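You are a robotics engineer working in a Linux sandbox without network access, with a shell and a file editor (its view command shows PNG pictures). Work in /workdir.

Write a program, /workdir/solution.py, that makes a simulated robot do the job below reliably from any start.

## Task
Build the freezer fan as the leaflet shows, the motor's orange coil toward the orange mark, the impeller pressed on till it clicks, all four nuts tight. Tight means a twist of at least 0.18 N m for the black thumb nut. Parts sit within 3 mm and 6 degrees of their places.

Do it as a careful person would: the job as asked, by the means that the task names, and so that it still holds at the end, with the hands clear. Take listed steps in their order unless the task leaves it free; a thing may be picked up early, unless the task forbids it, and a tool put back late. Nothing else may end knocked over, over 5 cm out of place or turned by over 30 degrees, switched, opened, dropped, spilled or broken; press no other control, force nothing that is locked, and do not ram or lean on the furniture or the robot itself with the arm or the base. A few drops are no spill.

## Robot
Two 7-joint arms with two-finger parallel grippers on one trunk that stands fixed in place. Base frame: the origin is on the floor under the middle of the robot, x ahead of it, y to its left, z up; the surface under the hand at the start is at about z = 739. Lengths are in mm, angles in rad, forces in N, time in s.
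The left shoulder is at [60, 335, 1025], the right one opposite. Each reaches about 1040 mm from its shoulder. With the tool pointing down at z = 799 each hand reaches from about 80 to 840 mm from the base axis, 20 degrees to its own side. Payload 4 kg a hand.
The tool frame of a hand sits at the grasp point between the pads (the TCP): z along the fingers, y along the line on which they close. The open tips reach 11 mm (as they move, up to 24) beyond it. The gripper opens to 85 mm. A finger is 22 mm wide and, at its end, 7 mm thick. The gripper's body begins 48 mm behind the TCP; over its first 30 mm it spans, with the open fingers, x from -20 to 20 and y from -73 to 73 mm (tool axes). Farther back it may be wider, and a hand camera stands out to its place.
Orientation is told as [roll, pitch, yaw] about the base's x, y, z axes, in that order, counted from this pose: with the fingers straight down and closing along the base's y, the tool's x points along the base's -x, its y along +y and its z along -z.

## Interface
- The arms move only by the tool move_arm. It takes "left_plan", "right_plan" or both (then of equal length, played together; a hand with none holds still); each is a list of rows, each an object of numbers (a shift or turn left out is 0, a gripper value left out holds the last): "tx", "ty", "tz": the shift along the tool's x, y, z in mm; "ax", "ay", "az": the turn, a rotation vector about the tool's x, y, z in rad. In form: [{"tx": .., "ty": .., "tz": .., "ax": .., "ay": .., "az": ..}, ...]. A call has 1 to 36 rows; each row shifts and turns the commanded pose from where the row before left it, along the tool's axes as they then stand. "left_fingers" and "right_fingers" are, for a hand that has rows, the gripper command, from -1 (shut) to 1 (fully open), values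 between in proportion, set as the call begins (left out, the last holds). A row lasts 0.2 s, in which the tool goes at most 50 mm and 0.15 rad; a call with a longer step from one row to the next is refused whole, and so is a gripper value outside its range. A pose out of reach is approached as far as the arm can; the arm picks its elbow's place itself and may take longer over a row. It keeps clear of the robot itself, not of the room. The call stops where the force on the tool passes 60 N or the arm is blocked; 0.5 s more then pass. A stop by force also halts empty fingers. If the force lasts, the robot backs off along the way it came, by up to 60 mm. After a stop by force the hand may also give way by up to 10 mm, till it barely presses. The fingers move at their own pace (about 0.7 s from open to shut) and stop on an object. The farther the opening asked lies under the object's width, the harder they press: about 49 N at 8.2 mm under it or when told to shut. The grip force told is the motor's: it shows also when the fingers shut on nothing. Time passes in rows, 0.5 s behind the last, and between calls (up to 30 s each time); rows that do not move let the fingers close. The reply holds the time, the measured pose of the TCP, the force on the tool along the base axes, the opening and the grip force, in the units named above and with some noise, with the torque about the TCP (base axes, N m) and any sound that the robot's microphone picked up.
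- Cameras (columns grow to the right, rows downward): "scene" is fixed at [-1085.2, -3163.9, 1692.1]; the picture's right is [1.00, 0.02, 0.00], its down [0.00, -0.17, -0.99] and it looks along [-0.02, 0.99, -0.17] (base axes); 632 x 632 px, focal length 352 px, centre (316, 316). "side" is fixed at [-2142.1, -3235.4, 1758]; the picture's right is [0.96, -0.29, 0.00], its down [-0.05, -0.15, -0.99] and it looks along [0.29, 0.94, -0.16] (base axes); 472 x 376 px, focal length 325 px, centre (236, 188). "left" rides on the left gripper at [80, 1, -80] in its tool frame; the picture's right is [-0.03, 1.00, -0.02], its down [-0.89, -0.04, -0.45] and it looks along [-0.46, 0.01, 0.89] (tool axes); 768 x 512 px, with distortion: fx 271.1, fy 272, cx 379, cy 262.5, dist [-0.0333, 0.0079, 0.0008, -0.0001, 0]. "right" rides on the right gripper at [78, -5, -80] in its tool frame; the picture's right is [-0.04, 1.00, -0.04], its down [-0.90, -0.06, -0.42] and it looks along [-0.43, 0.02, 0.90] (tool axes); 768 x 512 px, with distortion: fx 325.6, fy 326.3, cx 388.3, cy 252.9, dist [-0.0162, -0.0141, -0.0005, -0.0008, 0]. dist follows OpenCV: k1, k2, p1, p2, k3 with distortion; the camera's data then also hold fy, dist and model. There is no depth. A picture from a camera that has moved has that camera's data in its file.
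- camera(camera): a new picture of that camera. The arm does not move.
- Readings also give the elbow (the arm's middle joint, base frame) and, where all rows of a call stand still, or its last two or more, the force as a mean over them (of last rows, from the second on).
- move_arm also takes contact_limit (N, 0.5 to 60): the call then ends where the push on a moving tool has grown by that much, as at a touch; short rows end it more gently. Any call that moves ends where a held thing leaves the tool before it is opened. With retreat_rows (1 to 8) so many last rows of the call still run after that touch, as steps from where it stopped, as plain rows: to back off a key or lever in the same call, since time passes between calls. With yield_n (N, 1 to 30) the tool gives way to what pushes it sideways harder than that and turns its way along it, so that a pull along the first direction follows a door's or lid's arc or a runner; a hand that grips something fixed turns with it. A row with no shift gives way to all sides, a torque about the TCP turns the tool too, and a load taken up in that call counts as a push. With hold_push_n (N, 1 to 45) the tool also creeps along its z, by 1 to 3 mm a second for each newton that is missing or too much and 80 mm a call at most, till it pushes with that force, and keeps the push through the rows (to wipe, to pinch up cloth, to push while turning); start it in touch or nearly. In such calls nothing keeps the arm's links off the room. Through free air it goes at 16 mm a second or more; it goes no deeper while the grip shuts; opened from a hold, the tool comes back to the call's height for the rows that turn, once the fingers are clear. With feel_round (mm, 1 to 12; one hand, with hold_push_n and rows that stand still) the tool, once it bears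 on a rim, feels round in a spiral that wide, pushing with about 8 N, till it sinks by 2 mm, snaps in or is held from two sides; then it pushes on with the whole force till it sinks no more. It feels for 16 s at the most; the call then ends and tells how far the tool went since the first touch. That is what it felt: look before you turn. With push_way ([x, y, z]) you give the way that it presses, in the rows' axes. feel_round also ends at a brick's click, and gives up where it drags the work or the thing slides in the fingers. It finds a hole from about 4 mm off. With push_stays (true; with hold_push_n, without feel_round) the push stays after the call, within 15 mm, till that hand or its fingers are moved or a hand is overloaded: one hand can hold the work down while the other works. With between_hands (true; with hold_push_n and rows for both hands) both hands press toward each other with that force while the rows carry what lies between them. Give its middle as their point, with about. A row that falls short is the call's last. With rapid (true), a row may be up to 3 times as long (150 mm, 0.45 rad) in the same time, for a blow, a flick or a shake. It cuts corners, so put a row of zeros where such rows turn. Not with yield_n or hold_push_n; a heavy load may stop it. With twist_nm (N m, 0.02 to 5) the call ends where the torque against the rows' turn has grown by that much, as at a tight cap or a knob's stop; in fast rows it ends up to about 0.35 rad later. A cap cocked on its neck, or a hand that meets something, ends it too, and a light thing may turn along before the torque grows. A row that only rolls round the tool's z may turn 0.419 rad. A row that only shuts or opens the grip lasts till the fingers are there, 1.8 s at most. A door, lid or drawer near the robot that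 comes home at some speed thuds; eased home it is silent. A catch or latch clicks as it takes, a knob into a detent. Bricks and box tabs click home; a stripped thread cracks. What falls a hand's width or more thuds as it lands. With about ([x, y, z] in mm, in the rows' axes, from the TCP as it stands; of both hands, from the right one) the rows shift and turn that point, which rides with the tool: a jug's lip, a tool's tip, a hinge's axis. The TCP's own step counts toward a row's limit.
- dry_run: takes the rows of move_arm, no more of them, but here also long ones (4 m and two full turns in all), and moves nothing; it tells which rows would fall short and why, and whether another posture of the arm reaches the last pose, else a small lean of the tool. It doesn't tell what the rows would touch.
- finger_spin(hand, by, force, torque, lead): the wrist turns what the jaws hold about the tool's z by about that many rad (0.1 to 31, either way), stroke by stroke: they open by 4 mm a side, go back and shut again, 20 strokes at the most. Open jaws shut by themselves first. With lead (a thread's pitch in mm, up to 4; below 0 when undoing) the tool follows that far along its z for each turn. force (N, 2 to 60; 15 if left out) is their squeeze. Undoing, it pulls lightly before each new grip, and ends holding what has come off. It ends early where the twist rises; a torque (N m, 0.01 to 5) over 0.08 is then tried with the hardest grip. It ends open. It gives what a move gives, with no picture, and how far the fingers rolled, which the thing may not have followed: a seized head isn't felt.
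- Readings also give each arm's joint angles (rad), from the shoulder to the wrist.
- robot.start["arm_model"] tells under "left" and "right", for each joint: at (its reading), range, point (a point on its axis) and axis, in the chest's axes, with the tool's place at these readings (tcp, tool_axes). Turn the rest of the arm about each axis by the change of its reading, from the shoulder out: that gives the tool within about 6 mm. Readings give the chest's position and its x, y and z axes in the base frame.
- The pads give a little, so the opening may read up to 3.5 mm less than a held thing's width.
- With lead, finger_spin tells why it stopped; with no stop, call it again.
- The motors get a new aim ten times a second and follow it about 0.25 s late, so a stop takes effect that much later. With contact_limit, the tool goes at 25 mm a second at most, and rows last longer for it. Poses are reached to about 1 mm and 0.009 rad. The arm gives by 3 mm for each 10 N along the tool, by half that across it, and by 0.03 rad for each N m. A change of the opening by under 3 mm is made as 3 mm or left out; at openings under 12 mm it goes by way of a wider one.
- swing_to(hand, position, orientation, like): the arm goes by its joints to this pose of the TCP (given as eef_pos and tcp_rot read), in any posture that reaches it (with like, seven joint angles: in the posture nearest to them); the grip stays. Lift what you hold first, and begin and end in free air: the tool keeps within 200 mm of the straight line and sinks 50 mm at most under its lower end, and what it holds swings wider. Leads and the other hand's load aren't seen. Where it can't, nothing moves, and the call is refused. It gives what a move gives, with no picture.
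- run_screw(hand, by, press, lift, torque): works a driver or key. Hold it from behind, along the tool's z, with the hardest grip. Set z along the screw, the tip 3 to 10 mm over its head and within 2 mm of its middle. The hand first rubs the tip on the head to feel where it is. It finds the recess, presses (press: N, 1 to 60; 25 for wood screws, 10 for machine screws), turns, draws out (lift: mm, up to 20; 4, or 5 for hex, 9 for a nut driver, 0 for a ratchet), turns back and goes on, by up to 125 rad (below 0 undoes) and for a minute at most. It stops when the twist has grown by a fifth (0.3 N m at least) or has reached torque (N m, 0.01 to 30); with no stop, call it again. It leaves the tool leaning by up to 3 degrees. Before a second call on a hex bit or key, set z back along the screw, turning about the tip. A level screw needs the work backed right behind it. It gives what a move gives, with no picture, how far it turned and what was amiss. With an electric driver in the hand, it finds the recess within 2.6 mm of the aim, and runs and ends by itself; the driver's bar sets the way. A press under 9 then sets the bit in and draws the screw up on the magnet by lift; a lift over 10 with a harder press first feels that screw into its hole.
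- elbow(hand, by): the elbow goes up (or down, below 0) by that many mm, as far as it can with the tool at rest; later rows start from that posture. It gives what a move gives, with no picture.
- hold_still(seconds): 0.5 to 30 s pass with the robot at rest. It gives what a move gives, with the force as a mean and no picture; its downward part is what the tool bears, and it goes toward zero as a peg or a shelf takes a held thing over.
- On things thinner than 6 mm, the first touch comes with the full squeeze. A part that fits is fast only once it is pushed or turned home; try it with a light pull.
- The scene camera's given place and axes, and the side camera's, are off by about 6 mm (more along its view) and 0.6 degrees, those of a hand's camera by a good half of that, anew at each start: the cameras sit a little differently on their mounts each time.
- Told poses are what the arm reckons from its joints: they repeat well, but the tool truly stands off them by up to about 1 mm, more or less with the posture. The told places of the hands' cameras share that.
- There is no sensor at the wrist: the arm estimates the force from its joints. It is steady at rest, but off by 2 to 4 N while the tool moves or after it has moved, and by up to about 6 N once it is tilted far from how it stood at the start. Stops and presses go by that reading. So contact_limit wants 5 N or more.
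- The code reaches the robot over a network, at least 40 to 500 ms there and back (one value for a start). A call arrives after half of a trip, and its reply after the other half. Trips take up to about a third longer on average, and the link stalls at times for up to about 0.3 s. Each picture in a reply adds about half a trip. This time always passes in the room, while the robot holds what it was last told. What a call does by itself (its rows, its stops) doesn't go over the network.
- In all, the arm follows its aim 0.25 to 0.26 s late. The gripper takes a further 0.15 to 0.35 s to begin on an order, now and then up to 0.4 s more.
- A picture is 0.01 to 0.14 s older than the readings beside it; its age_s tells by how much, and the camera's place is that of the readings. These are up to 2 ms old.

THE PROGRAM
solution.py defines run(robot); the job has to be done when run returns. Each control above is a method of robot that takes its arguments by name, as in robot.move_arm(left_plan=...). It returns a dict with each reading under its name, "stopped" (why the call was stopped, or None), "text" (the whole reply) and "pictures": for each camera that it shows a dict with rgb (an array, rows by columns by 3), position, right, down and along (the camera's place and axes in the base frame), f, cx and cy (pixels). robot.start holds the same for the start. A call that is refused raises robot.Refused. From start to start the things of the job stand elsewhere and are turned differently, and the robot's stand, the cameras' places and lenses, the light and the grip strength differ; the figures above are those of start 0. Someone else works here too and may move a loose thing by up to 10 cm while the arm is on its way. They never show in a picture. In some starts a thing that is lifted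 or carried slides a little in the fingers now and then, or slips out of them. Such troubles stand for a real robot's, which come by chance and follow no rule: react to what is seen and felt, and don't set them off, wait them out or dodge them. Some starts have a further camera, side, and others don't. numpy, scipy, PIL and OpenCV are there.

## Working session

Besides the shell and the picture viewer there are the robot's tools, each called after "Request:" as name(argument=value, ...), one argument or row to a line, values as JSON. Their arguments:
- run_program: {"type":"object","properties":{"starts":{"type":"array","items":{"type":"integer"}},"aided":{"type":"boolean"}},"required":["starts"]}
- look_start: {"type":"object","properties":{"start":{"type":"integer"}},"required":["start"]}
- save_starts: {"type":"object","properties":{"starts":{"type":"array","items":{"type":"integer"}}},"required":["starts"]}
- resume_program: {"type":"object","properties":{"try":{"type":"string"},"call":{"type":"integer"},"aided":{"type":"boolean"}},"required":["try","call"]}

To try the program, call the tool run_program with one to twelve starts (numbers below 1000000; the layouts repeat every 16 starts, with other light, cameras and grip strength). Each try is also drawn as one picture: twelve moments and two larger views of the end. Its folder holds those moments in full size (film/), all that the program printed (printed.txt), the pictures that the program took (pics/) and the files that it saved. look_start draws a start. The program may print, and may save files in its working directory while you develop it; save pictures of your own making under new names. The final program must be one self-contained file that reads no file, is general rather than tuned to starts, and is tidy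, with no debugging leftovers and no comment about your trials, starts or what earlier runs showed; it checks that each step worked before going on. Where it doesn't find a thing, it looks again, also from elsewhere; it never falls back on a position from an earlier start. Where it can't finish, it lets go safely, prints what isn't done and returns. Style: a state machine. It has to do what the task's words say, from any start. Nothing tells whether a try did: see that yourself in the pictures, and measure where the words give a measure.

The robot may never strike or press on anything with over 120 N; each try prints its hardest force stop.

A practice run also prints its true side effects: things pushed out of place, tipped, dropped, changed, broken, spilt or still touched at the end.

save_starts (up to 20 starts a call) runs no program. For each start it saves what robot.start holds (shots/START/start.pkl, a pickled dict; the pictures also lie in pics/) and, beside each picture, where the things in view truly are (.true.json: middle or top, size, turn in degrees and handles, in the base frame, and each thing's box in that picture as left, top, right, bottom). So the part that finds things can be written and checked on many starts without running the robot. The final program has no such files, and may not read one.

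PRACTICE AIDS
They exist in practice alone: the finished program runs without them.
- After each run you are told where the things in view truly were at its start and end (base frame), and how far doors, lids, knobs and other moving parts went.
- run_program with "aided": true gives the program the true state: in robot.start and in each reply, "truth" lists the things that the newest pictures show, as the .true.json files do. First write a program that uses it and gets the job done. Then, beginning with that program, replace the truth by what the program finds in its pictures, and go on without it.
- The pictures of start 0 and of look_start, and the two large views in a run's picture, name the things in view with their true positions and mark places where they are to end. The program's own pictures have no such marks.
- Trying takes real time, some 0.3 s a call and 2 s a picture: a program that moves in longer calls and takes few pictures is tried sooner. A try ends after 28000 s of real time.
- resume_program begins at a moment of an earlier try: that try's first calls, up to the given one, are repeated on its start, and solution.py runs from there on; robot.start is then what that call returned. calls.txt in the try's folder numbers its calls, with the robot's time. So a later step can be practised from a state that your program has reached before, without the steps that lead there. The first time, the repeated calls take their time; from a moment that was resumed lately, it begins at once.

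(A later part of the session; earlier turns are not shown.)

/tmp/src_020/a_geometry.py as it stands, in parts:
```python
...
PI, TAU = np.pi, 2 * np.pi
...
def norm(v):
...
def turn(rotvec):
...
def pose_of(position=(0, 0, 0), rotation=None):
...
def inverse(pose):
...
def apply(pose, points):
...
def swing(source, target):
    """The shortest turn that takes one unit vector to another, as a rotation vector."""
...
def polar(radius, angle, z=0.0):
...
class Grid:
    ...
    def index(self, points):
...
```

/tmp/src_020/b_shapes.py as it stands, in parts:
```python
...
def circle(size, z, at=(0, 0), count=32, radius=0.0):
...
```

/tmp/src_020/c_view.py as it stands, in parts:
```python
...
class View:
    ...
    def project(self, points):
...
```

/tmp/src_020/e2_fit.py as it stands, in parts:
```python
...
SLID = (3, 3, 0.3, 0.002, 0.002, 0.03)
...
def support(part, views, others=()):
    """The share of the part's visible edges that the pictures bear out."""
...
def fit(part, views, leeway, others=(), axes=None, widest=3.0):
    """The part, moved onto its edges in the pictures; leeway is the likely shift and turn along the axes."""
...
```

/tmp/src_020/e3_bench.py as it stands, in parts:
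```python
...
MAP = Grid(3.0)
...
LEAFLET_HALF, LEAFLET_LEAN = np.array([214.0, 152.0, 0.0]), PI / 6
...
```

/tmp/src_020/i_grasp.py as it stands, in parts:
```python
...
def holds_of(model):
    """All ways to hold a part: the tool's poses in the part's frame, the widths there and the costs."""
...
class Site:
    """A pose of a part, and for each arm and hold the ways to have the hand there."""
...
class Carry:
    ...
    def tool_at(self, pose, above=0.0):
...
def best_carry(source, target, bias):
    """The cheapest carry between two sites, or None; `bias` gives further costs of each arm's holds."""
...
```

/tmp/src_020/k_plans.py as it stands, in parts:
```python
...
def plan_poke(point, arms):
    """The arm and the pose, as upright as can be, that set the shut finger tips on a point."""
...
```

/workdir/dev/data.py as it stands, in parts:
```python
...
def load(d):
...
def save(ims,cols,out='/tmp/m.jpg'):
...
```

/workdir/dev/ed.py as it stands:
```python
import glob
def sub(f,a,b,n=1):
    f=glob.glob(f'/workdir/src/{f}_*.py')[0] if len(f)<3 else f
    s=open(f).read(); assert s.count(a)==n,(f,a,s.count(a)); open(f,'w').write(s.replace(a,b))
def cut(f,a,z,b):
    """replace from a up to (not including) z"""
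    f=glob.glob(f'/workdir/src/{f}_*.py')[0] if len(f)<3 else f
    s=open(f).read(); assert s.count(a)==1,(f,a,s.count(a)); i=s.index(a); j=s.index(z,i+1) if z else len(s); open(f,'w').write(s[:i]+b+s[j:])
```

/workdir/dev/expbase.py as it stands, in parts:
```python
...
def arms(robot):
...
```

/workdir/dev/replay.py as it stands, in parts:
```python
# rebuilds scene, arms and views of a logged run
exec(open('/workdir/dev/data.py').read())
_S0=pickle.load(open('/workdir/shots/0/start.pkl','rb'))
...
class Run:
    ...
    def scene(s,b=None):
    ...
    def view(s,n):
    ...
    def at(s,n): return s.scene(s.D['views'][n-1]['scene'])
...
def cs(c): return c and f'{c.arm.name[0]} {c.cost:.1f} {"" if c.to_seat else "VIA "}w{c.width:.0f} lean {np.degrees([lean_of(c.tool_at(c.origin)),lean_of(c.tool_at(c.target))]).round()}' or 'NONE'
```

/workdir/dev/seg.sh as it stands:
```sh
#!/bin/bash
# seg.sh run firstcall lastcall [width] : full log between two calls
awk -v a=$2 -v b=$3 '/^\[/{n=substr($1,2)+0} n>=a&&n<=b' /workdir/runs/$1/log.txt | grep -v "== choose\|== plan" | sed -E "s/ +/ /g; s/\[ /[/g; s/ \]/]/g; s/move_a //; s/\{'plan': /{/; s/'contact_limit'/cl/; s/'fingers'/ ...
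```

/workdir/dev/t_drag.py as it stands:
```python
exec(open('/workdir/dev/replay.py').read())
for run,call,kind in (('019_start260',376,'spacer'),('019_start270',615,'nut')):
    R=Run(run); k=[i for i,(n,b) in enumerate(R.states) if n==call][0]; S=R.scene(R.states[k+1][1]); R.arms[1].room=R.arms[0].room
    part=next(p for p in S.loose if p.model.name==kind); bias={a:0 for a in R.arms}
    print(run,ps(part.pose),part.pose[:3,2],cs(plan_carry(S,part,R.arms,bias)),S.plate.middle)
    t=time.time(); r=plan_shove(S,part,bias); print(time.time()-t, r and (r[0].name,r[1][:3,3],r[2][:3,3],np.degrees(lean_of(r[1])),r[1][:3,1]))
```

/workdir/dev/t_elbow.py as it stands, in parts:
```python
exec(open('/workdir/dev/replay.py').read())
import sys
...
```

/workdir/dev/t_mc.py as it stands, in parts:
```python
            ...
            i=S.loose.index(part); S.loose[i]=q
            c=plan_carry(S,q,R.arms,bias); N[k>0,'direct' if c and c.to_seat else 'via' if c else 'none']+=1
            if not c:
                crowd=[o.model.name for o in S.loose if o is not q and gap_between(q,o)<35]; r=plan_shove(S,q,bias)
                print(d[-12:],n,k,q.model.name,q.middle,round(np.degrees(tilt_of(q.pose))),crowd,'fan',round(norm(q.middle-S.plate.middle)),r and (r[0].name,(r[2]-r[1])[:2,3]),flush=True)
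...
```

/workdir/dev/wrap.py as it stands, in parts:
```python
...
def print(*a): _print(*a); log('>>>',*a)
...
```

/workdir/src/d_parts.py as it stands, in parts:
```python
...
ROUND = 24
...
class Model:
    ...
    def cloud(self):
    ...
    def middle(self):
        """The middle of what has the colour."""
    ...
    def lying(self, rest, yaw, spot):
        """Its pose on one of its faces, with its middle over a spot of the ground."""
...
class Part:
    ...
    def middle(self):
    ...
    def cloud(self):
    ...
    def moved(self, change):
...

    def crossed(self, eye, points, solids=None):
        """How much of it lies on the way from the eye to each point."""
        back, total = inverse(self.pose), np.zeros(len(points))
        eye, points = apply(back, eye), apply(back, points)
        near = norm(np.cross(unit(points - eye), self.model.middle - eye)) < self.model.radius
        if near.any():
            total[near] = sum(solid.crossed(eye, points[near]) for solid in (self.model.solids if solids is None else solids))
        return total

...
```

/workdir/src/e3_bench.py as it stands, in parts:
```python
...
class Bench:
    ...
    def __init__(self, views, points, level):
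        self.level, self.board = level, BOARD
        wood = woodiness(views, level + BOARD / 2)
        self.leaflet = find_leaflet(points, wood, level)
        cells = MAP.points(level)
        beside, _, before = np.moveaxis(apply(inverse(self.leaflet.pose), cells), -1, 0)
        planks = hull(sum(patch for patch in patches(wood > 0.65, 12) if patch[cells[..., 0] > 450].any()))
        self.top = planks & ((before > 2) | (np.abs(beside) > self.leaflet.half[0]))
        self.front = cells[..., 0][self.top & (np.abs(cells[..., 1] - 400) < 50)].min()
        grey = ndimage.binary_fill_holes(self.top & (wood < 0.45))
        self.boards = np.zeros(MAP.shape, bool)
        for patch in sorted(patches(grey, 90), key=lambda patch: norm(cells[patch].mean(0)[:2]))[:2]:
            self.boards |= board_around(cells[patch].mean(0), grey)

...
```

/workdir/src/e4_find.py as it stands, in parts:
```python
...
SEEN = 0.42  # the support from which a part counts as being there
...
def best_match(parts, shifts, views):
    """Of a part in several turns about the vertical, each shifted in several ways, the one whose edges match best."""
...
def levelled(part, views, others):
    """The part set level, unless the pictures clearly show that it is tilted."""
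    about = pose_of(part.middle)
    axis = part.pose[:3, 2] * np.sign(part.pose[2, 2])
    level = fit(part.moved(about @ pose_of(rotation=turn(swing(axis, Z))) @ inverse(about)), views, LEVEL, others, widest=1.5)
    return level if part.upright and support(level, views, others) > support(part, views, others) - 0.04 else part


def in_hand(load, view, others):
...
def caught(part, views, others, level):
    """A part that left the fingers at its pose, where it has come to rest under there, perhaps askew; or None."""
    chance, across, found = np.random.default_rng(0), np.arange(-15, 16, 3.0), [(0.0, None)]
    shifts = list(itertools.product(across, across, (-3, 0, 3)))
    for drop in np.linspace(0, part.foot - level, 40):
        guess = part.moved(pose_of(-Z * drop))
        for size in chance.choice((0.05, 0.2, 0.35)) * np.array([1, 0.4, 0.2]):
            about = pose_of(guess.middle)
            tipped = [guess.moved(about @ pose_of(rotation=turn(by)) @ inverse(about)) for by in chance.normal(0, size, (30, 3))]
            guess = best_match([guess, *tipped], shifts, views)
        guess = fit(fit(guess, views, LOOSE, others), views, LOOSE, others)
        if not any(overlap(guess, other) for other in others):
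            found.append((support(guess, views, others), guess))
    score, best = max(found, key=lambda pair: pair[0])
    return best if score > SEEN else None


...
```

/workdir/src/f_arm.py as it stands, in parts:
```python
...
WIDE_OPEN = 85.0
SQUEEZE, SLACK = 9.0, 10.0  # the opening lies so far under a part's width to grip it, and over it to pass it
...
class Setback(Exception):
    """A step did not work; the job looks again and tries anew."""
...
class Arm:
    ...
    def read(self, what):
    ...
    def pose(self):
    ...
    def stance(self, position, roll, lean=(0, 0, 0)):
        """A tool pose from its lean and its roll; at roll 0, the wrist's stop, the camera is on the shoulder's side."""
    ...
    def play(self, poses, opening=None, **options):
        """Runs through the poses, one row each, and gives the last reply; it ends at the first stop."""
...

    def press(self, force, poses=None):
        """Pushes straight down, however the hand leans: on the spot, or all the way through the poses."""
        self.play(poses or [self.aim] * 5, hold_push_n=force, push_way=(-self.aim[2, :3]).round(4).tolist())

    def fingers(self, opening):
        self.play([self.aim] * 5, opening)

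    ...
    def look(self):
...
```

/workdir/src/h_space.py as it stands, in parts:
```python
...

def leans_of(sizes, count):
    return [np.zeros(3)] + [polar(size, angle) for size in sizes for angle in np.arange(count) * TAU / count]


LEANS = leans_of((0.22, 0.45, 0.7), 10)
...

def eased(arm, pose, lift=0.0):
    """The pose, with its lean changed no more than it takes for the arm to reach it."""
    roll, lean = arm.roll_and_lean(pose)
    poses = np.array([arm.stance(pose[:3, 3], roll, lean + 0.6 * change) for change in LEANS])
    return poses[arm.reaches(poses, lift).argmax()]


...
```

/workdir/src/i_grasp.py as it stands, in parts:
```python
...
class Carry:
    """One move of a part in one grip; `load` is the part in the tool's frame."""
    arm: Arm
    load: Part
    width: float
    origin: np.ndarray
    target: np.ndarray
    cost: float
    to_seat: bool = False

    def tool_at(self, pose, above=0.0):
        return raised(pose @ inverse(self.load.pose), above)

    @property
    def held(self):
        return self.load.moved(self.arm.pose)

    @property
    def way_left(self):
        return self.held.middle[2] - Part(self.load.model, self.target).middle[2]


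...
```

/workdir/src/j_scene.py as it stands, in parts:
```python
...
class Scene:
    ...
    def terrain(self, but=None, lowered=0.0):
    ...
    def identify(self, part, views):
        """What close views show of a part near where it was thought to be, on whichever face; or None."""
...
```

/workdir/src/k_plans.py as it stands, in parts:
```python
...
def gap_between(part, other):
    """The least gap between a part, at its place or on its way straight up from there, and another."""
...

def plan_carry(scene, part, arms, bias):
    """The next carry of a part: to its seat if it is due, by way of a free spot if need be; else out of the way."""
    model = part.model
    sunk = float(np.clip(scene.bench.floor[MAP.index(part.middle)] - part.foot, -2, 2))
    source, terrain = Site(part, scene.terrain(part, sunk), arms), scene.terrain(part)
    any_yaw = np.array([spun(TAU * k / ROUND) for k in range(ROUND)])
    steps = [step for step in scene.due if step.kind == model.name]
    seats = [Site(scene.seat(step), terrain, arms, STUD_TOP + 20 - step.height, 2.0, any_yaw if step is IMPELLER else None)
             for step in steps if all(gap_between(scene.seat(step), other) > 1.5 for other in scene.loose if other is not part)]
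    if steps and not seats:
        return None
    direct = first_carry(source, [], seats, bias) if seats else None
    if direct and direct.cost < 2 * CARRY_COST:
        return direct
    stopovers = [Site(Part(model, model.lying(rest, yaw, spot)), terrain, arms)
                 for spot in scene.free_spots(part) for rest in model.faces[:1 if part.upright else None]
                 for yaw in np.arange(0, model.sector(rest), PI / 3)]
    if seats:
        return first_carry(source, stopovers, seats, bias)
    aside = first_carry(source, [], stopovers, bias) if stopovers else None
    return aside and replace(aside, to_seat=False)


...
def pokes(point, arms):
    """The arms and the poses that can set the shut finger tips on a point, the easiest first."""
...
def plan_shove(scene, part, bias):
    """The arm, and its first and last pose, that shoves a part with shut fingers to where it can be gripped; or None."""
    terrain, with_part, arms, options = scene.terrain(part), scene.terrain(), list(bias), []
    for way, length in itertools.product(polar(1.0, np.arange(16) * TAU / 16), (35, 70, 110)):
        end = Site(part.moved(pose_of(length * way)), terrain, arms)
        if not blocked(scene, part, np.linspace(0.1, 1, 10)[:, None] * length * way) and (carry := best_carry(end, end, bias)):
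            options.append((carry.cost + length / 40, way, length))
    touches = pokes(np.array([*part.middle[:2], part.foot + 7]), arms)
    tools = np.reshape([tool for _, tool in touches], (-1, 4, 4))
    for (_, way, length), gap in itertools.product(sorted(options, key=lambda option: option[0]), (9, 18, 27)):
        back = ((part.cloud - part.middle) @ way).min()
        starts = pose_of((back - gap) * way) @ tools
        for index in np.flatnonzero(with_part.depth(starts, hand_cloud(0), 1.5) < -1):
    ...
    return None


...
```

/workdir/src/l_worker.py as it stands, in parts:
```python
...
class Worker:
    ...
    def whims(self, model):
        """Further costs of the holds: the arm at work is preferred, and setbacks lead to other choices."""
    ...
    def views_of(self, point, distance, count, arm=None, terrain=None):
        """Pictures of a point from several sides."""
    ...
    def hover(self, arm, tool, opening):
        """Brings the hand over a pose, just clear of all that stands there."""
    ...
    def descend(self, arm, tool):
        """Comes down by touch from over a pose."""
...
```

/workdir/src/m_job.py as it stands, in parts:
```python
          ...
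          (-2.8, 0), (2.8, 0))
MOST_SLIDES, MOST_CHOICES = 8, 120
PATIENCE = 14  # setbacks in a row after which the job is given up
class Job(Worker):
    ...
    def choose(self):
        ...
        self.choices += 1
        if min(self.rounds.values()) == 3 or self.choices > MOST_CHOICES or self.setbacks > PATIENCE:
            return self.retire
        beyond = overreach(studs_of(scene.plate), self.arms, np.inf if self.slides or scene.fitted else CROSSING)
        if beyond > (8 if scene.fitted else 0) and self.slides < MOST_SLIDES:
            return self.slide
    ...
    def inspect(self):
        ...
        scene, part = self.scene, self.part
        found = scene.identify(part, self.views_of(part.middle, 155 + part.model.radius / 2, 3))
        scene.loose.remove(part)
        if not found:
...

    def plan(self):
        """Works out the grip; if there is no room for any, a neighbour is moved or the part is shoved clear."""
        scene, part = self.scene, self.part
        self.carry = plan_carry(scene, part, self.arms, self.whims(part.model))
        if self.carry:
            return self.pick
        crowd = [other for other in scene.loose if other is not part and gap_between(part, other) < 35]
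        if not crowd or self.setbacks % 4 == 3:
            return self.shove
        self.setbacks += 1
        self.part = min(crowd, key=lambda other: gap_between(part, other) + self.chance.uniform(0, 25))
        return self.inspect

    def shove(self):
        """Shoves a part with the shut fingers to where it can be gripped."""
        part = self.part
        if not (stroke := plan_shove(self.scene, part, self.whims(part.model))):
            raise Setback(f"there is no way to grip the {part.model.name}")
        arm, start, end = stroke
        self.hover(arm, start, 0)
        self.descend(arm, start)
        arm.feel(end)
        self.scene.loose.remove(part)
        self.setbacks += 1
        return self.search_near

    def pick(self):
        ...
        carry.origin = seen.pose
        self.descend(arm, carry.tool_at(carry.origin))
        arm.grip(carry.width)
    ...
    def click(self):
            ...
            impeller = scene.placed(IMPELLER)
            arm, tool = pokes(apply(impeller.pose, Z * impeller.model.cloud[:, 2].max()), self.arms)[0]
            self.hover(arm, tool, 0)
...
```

```bash
cd /workdir && dev/seg.sh 023_start260 391 428 130 | grep -v "track:\| nut \| guard \| shroud "; grep -c elbow runs/023_start260/log.txt; grep "  spacer" runs/023_start260/log.txt; python dev/t_elbow.py '023*'; cat > /tmp/a.py <<'E'
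exec(open('/workdir/dev/replay.py').read())
R=Run('023_start260'); print([round(v['elbow'][1]) for v in R.D['views'] if v['hand']=='left'])
V=[R.view(i) for i in range(4,9)]; S=R.at(8); p=np.array([895,117,757.])
print(S.bench.top[MAP.index(p)], apply(inverse(S.bench.leaflet.pose),p),S.bench.leaflet.half)
ims=[]
for v in V[:4]:
    im=v.rgb.copy()
    for q in v.project(S.bench.leaflet.cloud(12.)): cv2.circle(im,tuple(q.astype(int).clip(-999,999).tolist()),1,(0,255,0),-1)
    ims.append(cv2.resize(im,None,fx=.7,fy=.7))
save(ims,2)
E
python /tmp/a.py
```

```text
[391 p3] 913.2 l {2} [958.8 179.0 825.0] [0.597 0.715 -2.97] F [0.4 3.8 -0.2] Mz -0.31 w 0.0 39.4
[392 p3] 916.8 l {14 cl: 7.0} [958.8 179.0 775.9] [0.597 0.723 -2.964] F [0.6 1.2 0.5] Mz -0.16 w 0.0 39.3
[393 p3] 918.3 l elbow {'by': 300} [958.7 178.8 775.7] [0.597 0.721 -2.966] F [-1.4 3.3 -1.1] Mz -0.3 w 0.0 39.0 left hand out of 
[394 p3] 919.8 l {3 cl: 7.0} [945.1 173.5 775.6] [0.597 0.721 -2.966] F [-1.4 4.1 -1.6] Mz -0.33 w 0.0 39.0
[395 p3] 921.5 l elbow {'by': 300} [945.7 173.4 776.9] [0.599 0.723 -2.963] F [1.5 4.7 -0.7] Mz -0.56 w 0.0 40.0 left hand out of 
[396 p3] 924.1 l {9 cl: 7.0} [906.5 157.2 776.5] [0.599 0.723 -2.963] F [-1.3 3.8 -1.2] Mz -0.3 w 0.0 40.1
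[397 p3] 925.6 l elbow {'by': 300} [906.2 156.4 775.2] [0.597 0.721 -2.965] F [-0.2 3.4 -1.4] Mz -0.39 w 0.0 39.7 left hand out of
[398 p3] 928.1 l {9 cl: 7.0} [880.6 145.8 775.4] [0.598 0.723 -2.964] F [0.5 4.3 -1.0] Mz -0.47 w 0.0 39.1
[399 p3] 929.3 l {2 cl: 7.0} [877.8 144.8 775.1] [0.597 0.721 -2.963] F [-0.4 5.6 -1.1] Mz -0.46 w 0.0 39.4
[399 p3] == search_near
[400 p3] 930.9 l {4} [876.9 144.8 884.5] [0.597 0.723 -2.965] F [-2.2 4.5 -1.1] Mz -0.4 w 0.0 39.2
[401 p3] 934.0 l {10 f: 1.0} [867.9 199.0 946.0] [0.365 0.272 -2.494] F [-0.4 3.7 0.8] Mz -0.29 w 84.8 0.0
[403 p4] 937.2 l {10 f: 1.0} [833.2 110.9 930.1] [-0.473 0.538 2.672] F [0.6 3.3 -2.2] Mz -0.28 w 84.8 0.1
[405 p5] 940.8 l {12 f: 1.0} [821.6 137.9 927.2] [0.393 0.596 -2.192] F [-2.5 0.5 -0.3] Mz -0.27 w 84.8 0.0
[407 p6] 943.2 l {5 f: 1.0} [828.4 212.4 922.3] [0.586 0.402 -2.415] F [0.9 3.3 -1.0] Mz -0.38 w 84.8 0.1
[409 p7] 945.7 l {6 f: 1.0} [859.8 205.2 940.9] [0.434 0.119 -2.133] F [1.3 3.9 0.3] Mz -0.39 w 84.8 0.0
[410 p8] caught: NONE
[410 p8] take_stock: 
[410 p8] == search
[411 p8] 964.1 l {14 f: 1.0} [465.3 358.2 953.4] [-0.363 0.272 -2.527] F [-1.7 -1.0 -0.9] Mz -0.1 w 84.8 0.0
[413 p9] 966.6 l {7 f: 1.0} [623.8 403.9 963.8] [-0.15 0.156 -2.335] F [0.9 0.6 0.5] Mz 0.09 w 84.8 0.1
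[415 p10] 968.9 l {5 f: 1.0} [735.1 386.5 956.6] [-0.082 0.438 -2.39] F [0.1 1.7 -0.7] Mz -0.04 w 84.8 0.1
[417 p11] 971.0 l {5 f: 1.0} [769.3 290.7 964.6] [0.077 0.202 -2.466] F [0.1 -0.2 -0.2] Mz 0.04 w 84.8 0.1
[419 p12] 973.6 l {7 f: 1.0} [594.0 321.5 963.4] [-0.002 0.002 -2.433] F [-0.8 0.0 -0.4] Mz -0.11 w 84.8 0.1
[421 p13] 976.0 l {6 f: 1.0} [457.0 307.9 963.8] [0.005 0.004 -2.494] F [0.3 0.5 0.5] Mz -0.09 w 84.8 0.2
[423 p14] 978.9 l {8 f: 1.0} [457.0 80.4 963.0] [0.0 0.0 -2.597] F [-0.7 0.8 1.7] Mz -0.06 w 84.8 0.1
[425 p15] 981.5 l {7 f: 1.0} [625.5 115.9 963.4] [0.0 -0.002 -2.77] F [-0.4 0.8 -0.9] Mz -0.11 w 84.8 0.1
[427 p16] 983.9 l {6 f: 1.0} [769.3 145.2 960.3] [0.204 0.086 -2.264] F [-2.3 2.1 -1.4] Mz -0.22 w 84.8 0.1
7
      spacer [1059.9  134.7  748.8] y9.5 t3.6 TRUTH d=[130.2 -21.7  15.1] y88.0 t90 (3.6s)
023_start260 [409. 496.] yaw 4 room [464. 440.] sw -0.86..0.34 err [-0.33 -0.23  0.06  0.52  0.59] elbow gap 119 (pic 40) wrist gap 193
[297, 272, 298, 238, 87, 67, 266, 238, 170, 237, 201, 243, 246, 261, 175, 175, 200, 330, 334, 332, 344, 347, 360, 295, 261, 215]Traceback (most recent call last):
  File "/tmp/a.py", line 3, in <module>
    V=[R.view(i) for i in range(4,9)]; S=R.at(8); p=np.array([895,117,757.])
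       ~~~~~~^^^
  File "<string>", line 32, in view
FileNotFoundError: [Errno 2] No such file or directory: '/workdir/runs/023_start260/pics/000_left.json'
```

View /tmp/m.jpg

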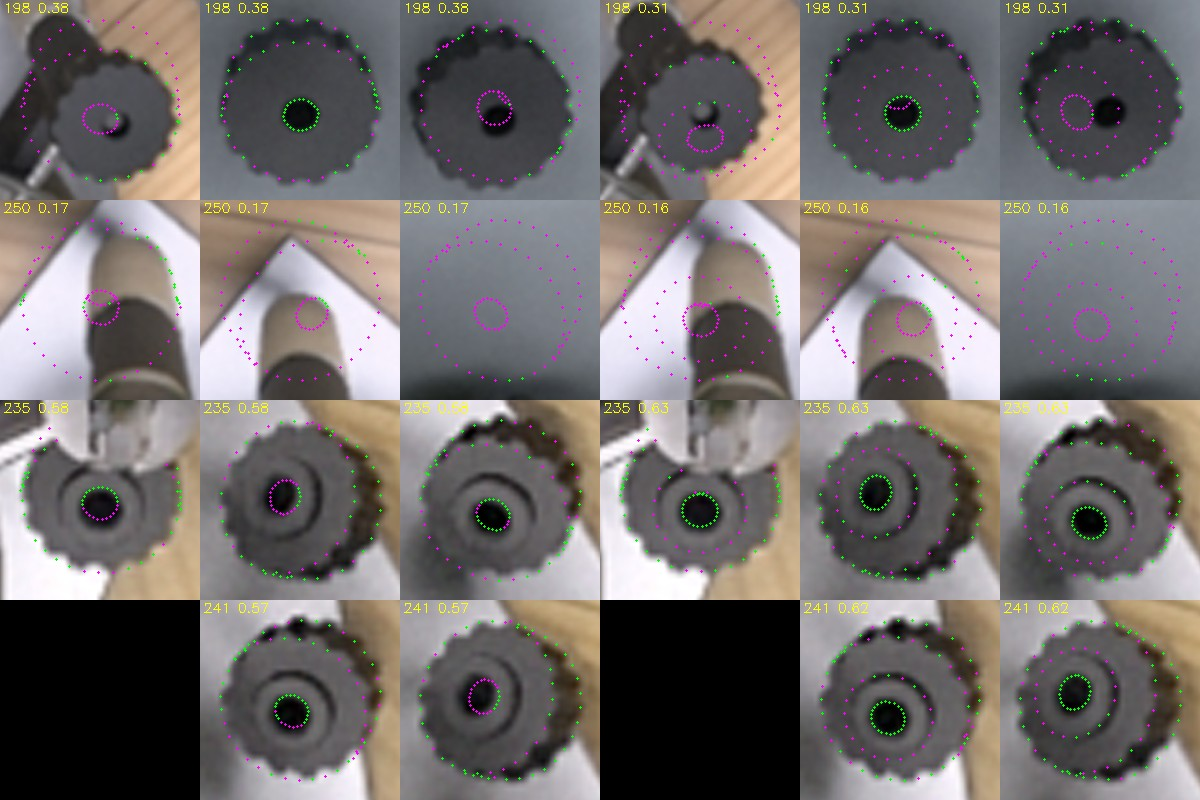

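```bash
cd /workdir && cp runs/019_start260/pics/000_{left,right}.json runs/023_start260/pics/ && python /tmp/a.py
```

```text
[297, 272, 298, 238, 87, 67, 266, 238, 170, 237, 201, 243, 246, 261, 175, 175, 200, 330, 334, 332, 344, 347, 360, 295, 261, 215]
False [-220.97 -130.51  -31.17] [225.48 159.46   2.  ]
```

View /tmp/m.jpg

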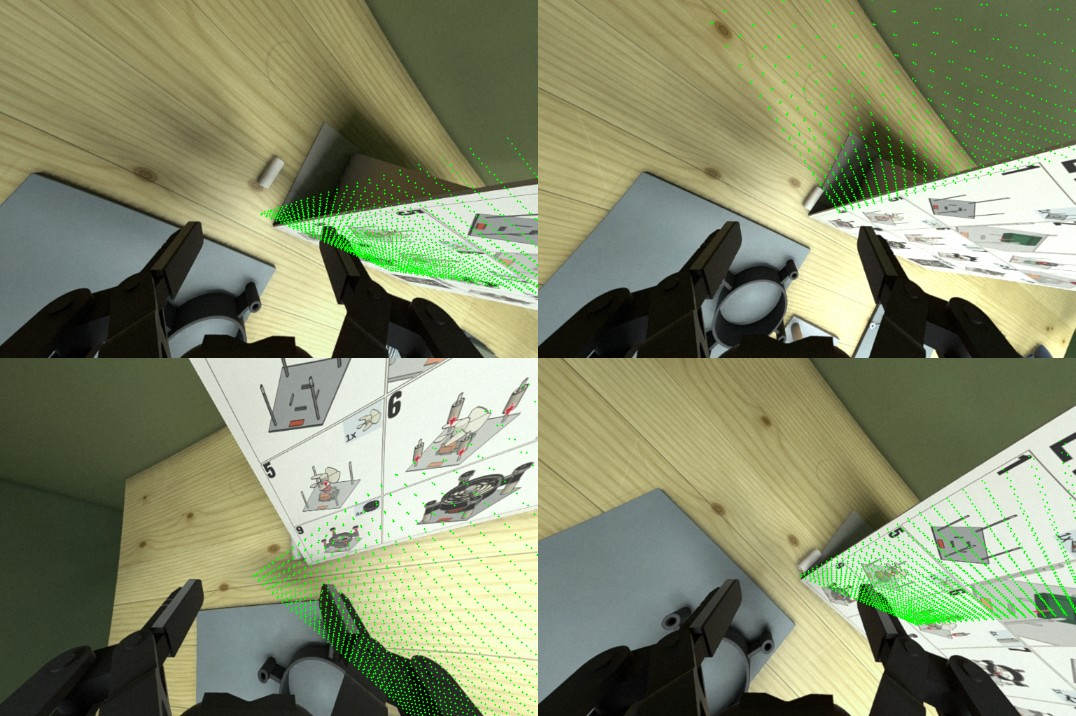

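```bash
cd /workdir && cat > /tmp/a.py <<'E'
import sys,glob
s=open('/workdir/dev/replay.py').read().replace("exec(open('/workdir/dev/data.py').read())","exec(open('/workdir/dev/data.py').read().replace(\"'/workdir/src/*.py')))\",\"'/workdir/src/*.py'))).replace(sys.argv[1],sys.argv[2])\"))")
exec(s)
R=Run('019_start260'); k=[i for i,(n,b) in enumerate(R.states) if n==376][0]; S=R.scene(R.states[k+1][1]); R.arms[1].room=R.arms[0].room
part=next(p for p in S.loose if p.model.name=='spacer'); bias={a:0 for a in R.arms}
t=time.time(); print(sys.argv[2],cs(plan_carry(S,part,R.arms,bias)),time.time()-t,len(holds_of(part.model).costs))
i=S.loose.index(part)
for y in (155,200,300):
  for x in (880,905,930,955):
    o=''
    for yaw in np.arange(0,PI,PI/12):
        S.loose[i]=q=Part(part.model,part.model.lying(part.model.rests[0],yaw,np.array([x,y,S.bench.level])))
        site=Site(q,S.terrain(q),R.arms); o+='#' if best_carry(site,site,bias) else '.'
    print(x,y,o,end='  ')
  print()
E
python /tmp/a.py "bend > 0.3" "bend > 0.3" & python /tmp/a.py "bend > 0.3" "bend > 0.18" > /tmp/b.txt; wait; cat /tmp/b.txt; python /tmp/a.py "product(np.arange(ROUND) * TAU / ROUND, INSETS)" "product(np.arange(48) * TAU / 48, INSETS)" & python /tmp/a.py "np.abs(upward[..., 1]) < 0.22" "np.abs(upward[..., 1]) < 0.45" > /tmp/b.txt; wait; cat /tmp/b.txt
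```

```text
bend > 0.3 NONE 2.117870569229126 3504
880 155 #####...####  905 155 ...#.....##.  930 155 ...#.....##.  955 155 .........#..  
880 200 ########.###  905 200 ##..###..###  930 200 #...###..###  955 200 ....##....##  
880 300 ####.#####.#  905 300 ####.#####.#  930 300 ####.#####.#  955 300 ###....##...  
bend > 0.18 NONE 2.8146703243255615 3504
880 155 #####...####  905 155 ...#.....##.  930 155 ...#.....##.  955 155 .........#..  
880 200 ########.###  905 200 ##..###..###  930 200 #...###..###  955 200 #...##....##  
880 300 ####.#####.#  905 300 ####.#####.#  930 300 ####.#####.#  955 300 ###...###...  
product(np.arange(48) * TAU / 48, INSETS) NONE 4.668566465377808 6996
880 155 #####...####  905 155 ...#.....###  930 155 ...#.....##.  955 155 .........##.  
880 200 ########.###  905 200 ##.####..###  930 200 #...###..###  955 200 ....##....##  
880 300 ####.#####.#  905 300 ####.#####.#  930 300 ####.#####.#  955 300 ###..####..#  
np.abs(upward[..., 1]) < 0.45 NONE 2.923584461212158 3504
880 155 #####...####  905 155 ...#.....##.  930 155 ...#.....##.  955 155 .........#..  
880 200 ############  905 200 ##..###..###  930 200 #...###..###  955 200 ....##....##  
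880 300 ############  905 300 ####.#####.#  930 300 ####.#####.#  955 300 ###....##...  
```

```bash
cd /workdir && python - <<'E'
exec(open('dev/ed.py').read())
sub('k','''    for way, length in itertools.product(polar(1.0, np.arange(16) * TAU / 16), (35, 70, 110)):
''','''    axis = part.pose[:3, 2]
    count = 4 if part.model.fold == ROUND and abs(axis[2]) < 0.5 else 16  # what rolls goes only along or across its axis
    ways = polar(1.0, np.arctan2(axis[1], axis[0]) + np.arange(count) * TAU / count)
    for way, length in itertools.product(ways, (35, 70, 110)):
''')
sub('e3','(np.abs(beside) > self.leaflet.half[0])','(np.abs(beside) > LEAFLET_HALF[0] - 10)')
sub('m','''        found = scene.identify(part, self.views_of(part.middle, 155 + part.model.radius / 2, 3))
''','''        views = self.views_of(part.middle, 155 + part.model.radius / 2, 3)
        found = views and scene.identify(part, views)
''')
E
python dev/t_drag.py
```

```text
019_start260 [906.3 154.5 755.1] y-7.7 t87.0 [ 1.   -0.01  0.05] NONE [582.44 -47.14 752.93]
0.8368299007415771 None
019_start270 [ 660.1 -115.2  744.6] y0.4 t0.0 [-0. -0.  1.] NONE [595.41 -84.45 743.1 ]
8.914874076843262 None
```

```bash
cd /workdir && cp /tmp/src_020/k_plans.py src/k_plans.py && python - <<'E'
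exec(open('dev/ed.py').read())
cut('h','def leans_of','def eased','''LEANS = [np.zeros(3)] + [polar(size, angle) for size in (0.22, 0.45, 0.7) for angle in np.arange(10) * TAU / 10]
SIGHT = turn(-Y * 0.38) @ Z


def stances(arm, position):
    return np.array([arm.stance(position, roll, lean) for roll in np.linspace(0.8, TAU - 0.8, 13) for lean in LEANS])


''')
sub('m','arm, tool = pokes(apply(impeller.pose, Z * impeller.model.cloud[:, 2].max()), self.arms)[0]','arm, tool = plan_poke(apply(impeller.pose, Z * impeller.model.cloud[:, 2].max()), self.arms)')
cut('f','    def press(self','    def fingers','''    def press(self, force):
        """Pushes straight down, however the hand leans."""
        self.play([self.aim] * 5, hold_push_n=force, push_way=(-self.aim[2, :3]).round(4).tolist())

''')
cut('m','    def plan(self)','        self.descend(arm, carry.tool_at(carry.origin))','''    def plan(self):
        """Works out the grip, askew if need be; if a neighbour leaves no room for any, that one is moved first."""
        scene, part = self.scene, self.part
        crowd = [other for other in scene.loose if other is not part and gap_between(part, other) < 35]
        for skew in SKEWS[:1] if crowd and self.setbacks < 4 else SKEWS:
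            if carry := plan_carry(scene, part, skew, self.whims(part.model)):
                self.carry = replace(carry, skew=skew)
                return self.pick
        if not crowd or self.setbacks >= PATIENCE:
            raise Setback(f"there is no way to grip the {part.model.name}")
        self.setbacks += 1
        self.part = min(crowd, key=lambda other: gap_between(part, other) + self.chance.uniform(0, 25))
        return self.inspect

    def pick(self):
        """Goes over the part, sees that it is still there, and grips it."""
        carry, arm = self.carry, self.carry.arm
        part, others = self.part, self.scene.others(self.part)
        self.hover(arm, carry.tool_at(carry.origin), min(carry.width + SLACK + 50 * abs(carry.skew), WIDE_OPEN))
        views = [arm.look()]
        seen = fit(part, views, SLID, others)
        if support(seen, views, others) < SEEN * 0.85 ** (1 + self.setbacks) or norm(seen.middle - part.middle) > 4:
            raise Setback(f"the {part.model.name} is not under the hand")
        carry.origin = seen.pose @ inverse(part.pose) @ carry.origin
''')
sub('m','MOST_SLIDES, MOST_CHOICES','SKEWS = (0, 0.3, -0.3, 0.55, -0.55)\nMOST_SLIDES, MOST_CHOICES')
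sub('m',' or self.setbacks > PATIENCE:\n            return self.retire\n        beyond',':\n            return self.retire\n        beyond')
sub('i','''    to_seat: bool = False
''','''    to_seat: bool = False
    skew: float = 0.0  # by so much the closing fingers turn the part about the vertical
''')
sub('k','def plan_carry(scene, part, arms, bias):','def plan_carry(scene, part, skew, bias):')
sub('k','''    model = part.model
    sunk''','''    model, arms = part.model, list(bias)
    sunk''')
sub('k','Site(part, scene.terrain(part, sunk), arms)','Site(part.turned(Z * skew), scene.terrain(part, sunk), arms)')
sub('d','''    def crossed(self, eye''','''    def turned(self, rotvec):
        """The part, turned about its middle."""
        return self.moved(pose_of(self.middle, turn(rotvec)) @ pose_of(-self.middle))

    def crossed(self, eye''')
sub('e4','''    about = pose_of(part.middle)
''','')
sub('e4','part.moved(about @ pose_of(rotation=turn(swing(axis, Z))) @ inverse(about))','part.turned(swing(axis, Z))')
sub('e4','''            about = pose_of(guess.middle)
            tipped = [guess.moved(about @ pose_of(rotation=turn(by)) @ inverse(about)) for by in chance.normal(0, size, (30, 3))]
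            guess = best_match([guess, *tipped], shifts, views)
''','''            guess = best_match([guess, *map(guess.turned, chance.normal(0, size, (30, 3)))], shifts, views)
''')
E
cat > dev/t_drag.py <<'E'
exec(open('/workdir/dev/replay.py').read())
for run,call,kind in (('019_start260',376,'spacer'),):
    R=Run(run); k=[i for i,(n,b) in enumerate(R.states) if n==call][0]; S=R.scene(R.states[k+1][1]); R.arms[1].room=R.arms[0].room
    part=next(p for p in S.loose if p.model.name==kind); bias={a:0 for a in R.arms}
    for s in SKEWS: c=plan_carry(S,part,s,bias); print(run,s,cs(c),c and c.load.middle)
E
sed -i 's/plan_carry(S,q,R.arms,bias)/plan_carry(S,q,0,bias)/; s/; r=plan_shove(S,q,bias)/; r=None/' dev/t_mc.py; python dev/t_drag.py;  dev/rbuild.sh "[('019_start260',376),('019_start270',615)]" 'j.setbacks>5 or len(j.scene.fitted)>getattr(j,"n0",0)>0 or not vars(j).setdefault("n0",len(j.scene.fitted))' 1500
```

```text
019_start260 0 NONE None
019_start260 0.3 NONE None
019_start260 -0.3 NONE None
019_start260 0.55 NONE None
019_start260 -0.55 l 2.9 VIA w18 lean [33. 60.] [-11.37   0.    28.9 ]
built
```

Request:
resume_program(
  try="019_start260",
  call=376,
  aided=true,
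)

```text
start 260: the program ran to its end; ended at 1094 s after 83 calls; force stops 0; side effects: none; picture: runs/024_start260/film.png
truly, at the start (base frame, mm): fan base plate middle [676.0, -96.0, 802.0], turned -100.0 degrees; motor cushion middle [542.0, 124.0, 764.0], turned -91.0 degrees; fan motor middle [579.0, 229.0, 789.0], turned 22.0 degrees; drip ring middle [579.0, 338.0, 762.0], turned 63.0 degrees; fan shroud middle [687.0, 119.0, 775.0], turned -68.0 degrees; fan guard middle [727.0, -280.0, 765.0], turned -116.0 degrees; fan spacer middle [503.0, 264.0, 781.0], turned -14.0 degrees; fan spacer middle [778.0, 254.0, 781.0], turned 122.0 degrees; fan spacer middle [838.0, 137.0, 757.0], turned 88.0 degrees; fan spacer middle [681.0, 271.0, 781.0], turned 129.0 degrees; fan impeller middle [552.0, -289.0, 771.0], turned 58.0 degrees; black thumb nut middle [548.0, -368.0, 764.0], turned -109.0 degrees; black thumb nut middle [509.0, -397.0, 764.0], turned -176.0 degrees; black thumb nut middle [649.0, -437.0, 764.0], turned -78.0 degrees; black thumb nut middle [752.0, -464.0, 764.0], turned 91.0 degrees; cleaning cupboard first door middle [223.0, 509.0, 962.0], turned to 0.0 degrees (shut 0.0, open 95.0)
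truly, at the end (base frame, mm): fan base plate middle [583.0, -47.0, 802.0], turned -99.0 degrees; fan shroud middle [687.0, 119.0, 775.0], turned -68.0 degrees; fan guard middle [727.0, -280.0, 765.0], turned -116.0 degrees; fan spacer middle [650.0, 1.0, 778.0], turned -11.0 degrees; fan spacer middle [517.0, -96.0, 778.0], turned 102.0 degrees; fan spacer middle [631.0, -114.0, 778.0], turned -166.0 degrees; fan spacer middle [535.0, 19.0, 778.0], turned 18.0 degrees; fan impeller middle [582.0, -47.0, 818.0], turned 85.0 degrees; black thumb nut middle [548.0, -368.0, 764.0], turned -109.0 degrees; black thumb nut middle [509.0, -397.0, 764.0], turned -176.0 degrees; cleaning cupboard first door middle [223.0, 509.0, 962.0], turned to 0.0 degrees (shut 0.0, open 95.0)
truly, parts that move: cleaning cupboard first door turns from 0 (shut) to 95 (open) degrees: 0 at the start, 0 to 0 on the way, 0 at the end
set_down: the left arm stopped on its way: out of reach
spacer fitted
Not done: 1 x shroud not fitted, 1 x guard not fitted, 4 x nut not fitted, 4 x nut not tight
```

```bash
cd /workdir; dev/seg.sh 024_start260 382 396 170 | grep -v "track:"; grep "identify\|>>>\|plan_carry" runs/024_start260/log.txt | cut -c1-170
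```

```text
[382 p3] identify: spacer [906.3 154.4 754.9] y-6.3 t86.9 moved 0.9 s=0.52 TRUTH d=[-0.4 -0.6 -0.8] y88.0 t90
[382 p3] plan_carry: NONE
[382 p3] plan_carry: NONE
[382 p3] plan_carry: NONE
[382 p3] plan_carry: NONE
[382 p3] plan_carry: left cost 3.36 seat False w18.3 load [-11.37 0. 30.4] lean [33.08 60.] to [567. -271. 757.2] y180.0 t0.0
[382 p3] == pick
[383 p3] 902.9 l {2} [872.4 180.5 887.5] [0.361 0.269 -2.497] F [0.3 3.5 0.1] Mz -0.31 w 85.2 0.0
[384 p3] 908.5 l {21 f: 0.31} [907.3 168.8 887.2] [-0.012 -0.58 -0.547] F [1.0 4.1 -0.5] Mz -0.28 w 56.4 0.1
[386 p4] 910.2 l {2} [908.0 168.3 887.5] [-0.003 -0.574 -0.55] F [-0.3 3.3 -1.3] Mz -0.19 w 56.4 0.0
[387 p4] 916.2 l {26 cl: 7.0} [908.5 167.2 775.5] [-0.003 -0.574 -0.552] F [0.2 1.9 -0.4] Mz -0.1 w 56.4 0.1
[388 p4] 918.8 l {5 f: -0.78} [908.7 167.1 776.3] [-0.002 -0.576 -0.551] F [0.6 1.7 1.8] Mz -0.09 w 18.8 41.9
[388 p4] == set_down
[389 p4] 921.6 l {36} [907.4 167.3 965.0] [-0.009 -0.581 -0.548] F [-0.3 2.8 -1.1] Mz -0.19 w 18.8 42.0 left hand out of reach approached as far as the arm can: row 9 (ro
[389 p4] >>> set_down: the left arm stopped on its way: out of reach
[389 p4] == recover
[390 p4] 923.4 l {3} [907.3 167.5 1005.8] [-0.222 -0.81 -0.382] F [-0.3 2.2 0.6] Mz -0.28 w 18.8 41.9
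[391 p4] 928.4 l {20} [911.1 162.8 800.9] [-0.021 -0.607 -0.541] F [0.6 2.3 -0.4] Mz -0.29 w 18.8 41.7
[392 p5] in_hand: shift [-3.3 1.58 0.41] turn [-0.66 3.53 -4.92] s=0.71 TRUTH d=[-1.8 0.8 1.1] y65.0 t88
[393 p5] 930.5 l {3} [907.3 166.7 788.4] [0.035 -0.655 -0.649] F [0.4 1.7 -1.3] Mz -0.14 w 18.8 42.2
[394 p5] 932.5 l {8 cl: 5.5} [907.8 166.7 775.7] [0.035 -0.655 -0.647] F [0.0 4.4 0.3] Mz -0.35 w 18.8 41.8 row 6: TOUCH
[395 p5] 934.7 l {5 f: -0.33} [906.9 166.9 775.5] [0.035 -0.655 -0.647] F [0.5 4.0 0.2] Mz -0.44 w 28.8 0.0
[396 p5] 936.5 l {5} [907.0 166.4 915.6] [0.035 -0.653 -0.647] F [-1.3 3.3 -0.2] Mz -0.2 w 28.8 0.2
[382 p3]  identify: spacer [906.3 154.4 754.9] y-6.3 t86.9 moved 0.9 s=0.52 TRUTH d=[-0.4 -0.6 -0.8] y88.0 t90 (1.0s)
[382 p3]  plan_carry: NONE (1.3s)
[382 p3]  plan_carry: NONE (1.9s)
[382 p3]  plan_carry: NONE (1.3s)
[382 p3]  plan_carry: NONE (1.6s)
[382 p3]  plan_carry: left cost 3.36 seat False w18.3 load [-11.37   0.    30.4 ] lean [33.08 60.  ] to [ 567.  -271.   757.2] y180.0 t0.0 (1.6s)
[389 p4] >>> set_down: the left arm stopped on its way: out of reach
[409 p11]  identify: spacer [953.6 137.1 755.9] y-50.1 t91.0 moved 4.3 s=0.53 TRUTH d=[-0.4 -0.8 -1.5] y59.0 t90 (1.1s)
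[409 p11]  plan_carry: left cost 3.32 seat False w18.3 load [ 8.55  0.   34.07] lean [46.03 45.  ] to [564.  221.  757.2] y150.0 t0.0 (2.0s)
[432 p16]  identify: spacer [562.6 219.8 757.8] y133.8 t0.0 moved 2.0 s=0.75 TRUTH d=[-0.4 -0.2  0.2] y-69.0 t180 (1.0s)
[432 p16]  plan_carry: left cost 1.27 seat True w18.3 load [-4.59  0.   33.67] lean [15.01 14.96] to [ 630.6 -113.4  754.7] y-144.1 t0.0 (0.5s)
[458 p23] >>> spacer fitted
[459 p23] >>> Not done: 1 x shroud not fitted, 1 x guard not fitted, 4 x nut not fitted, 4 x nut not tight
```

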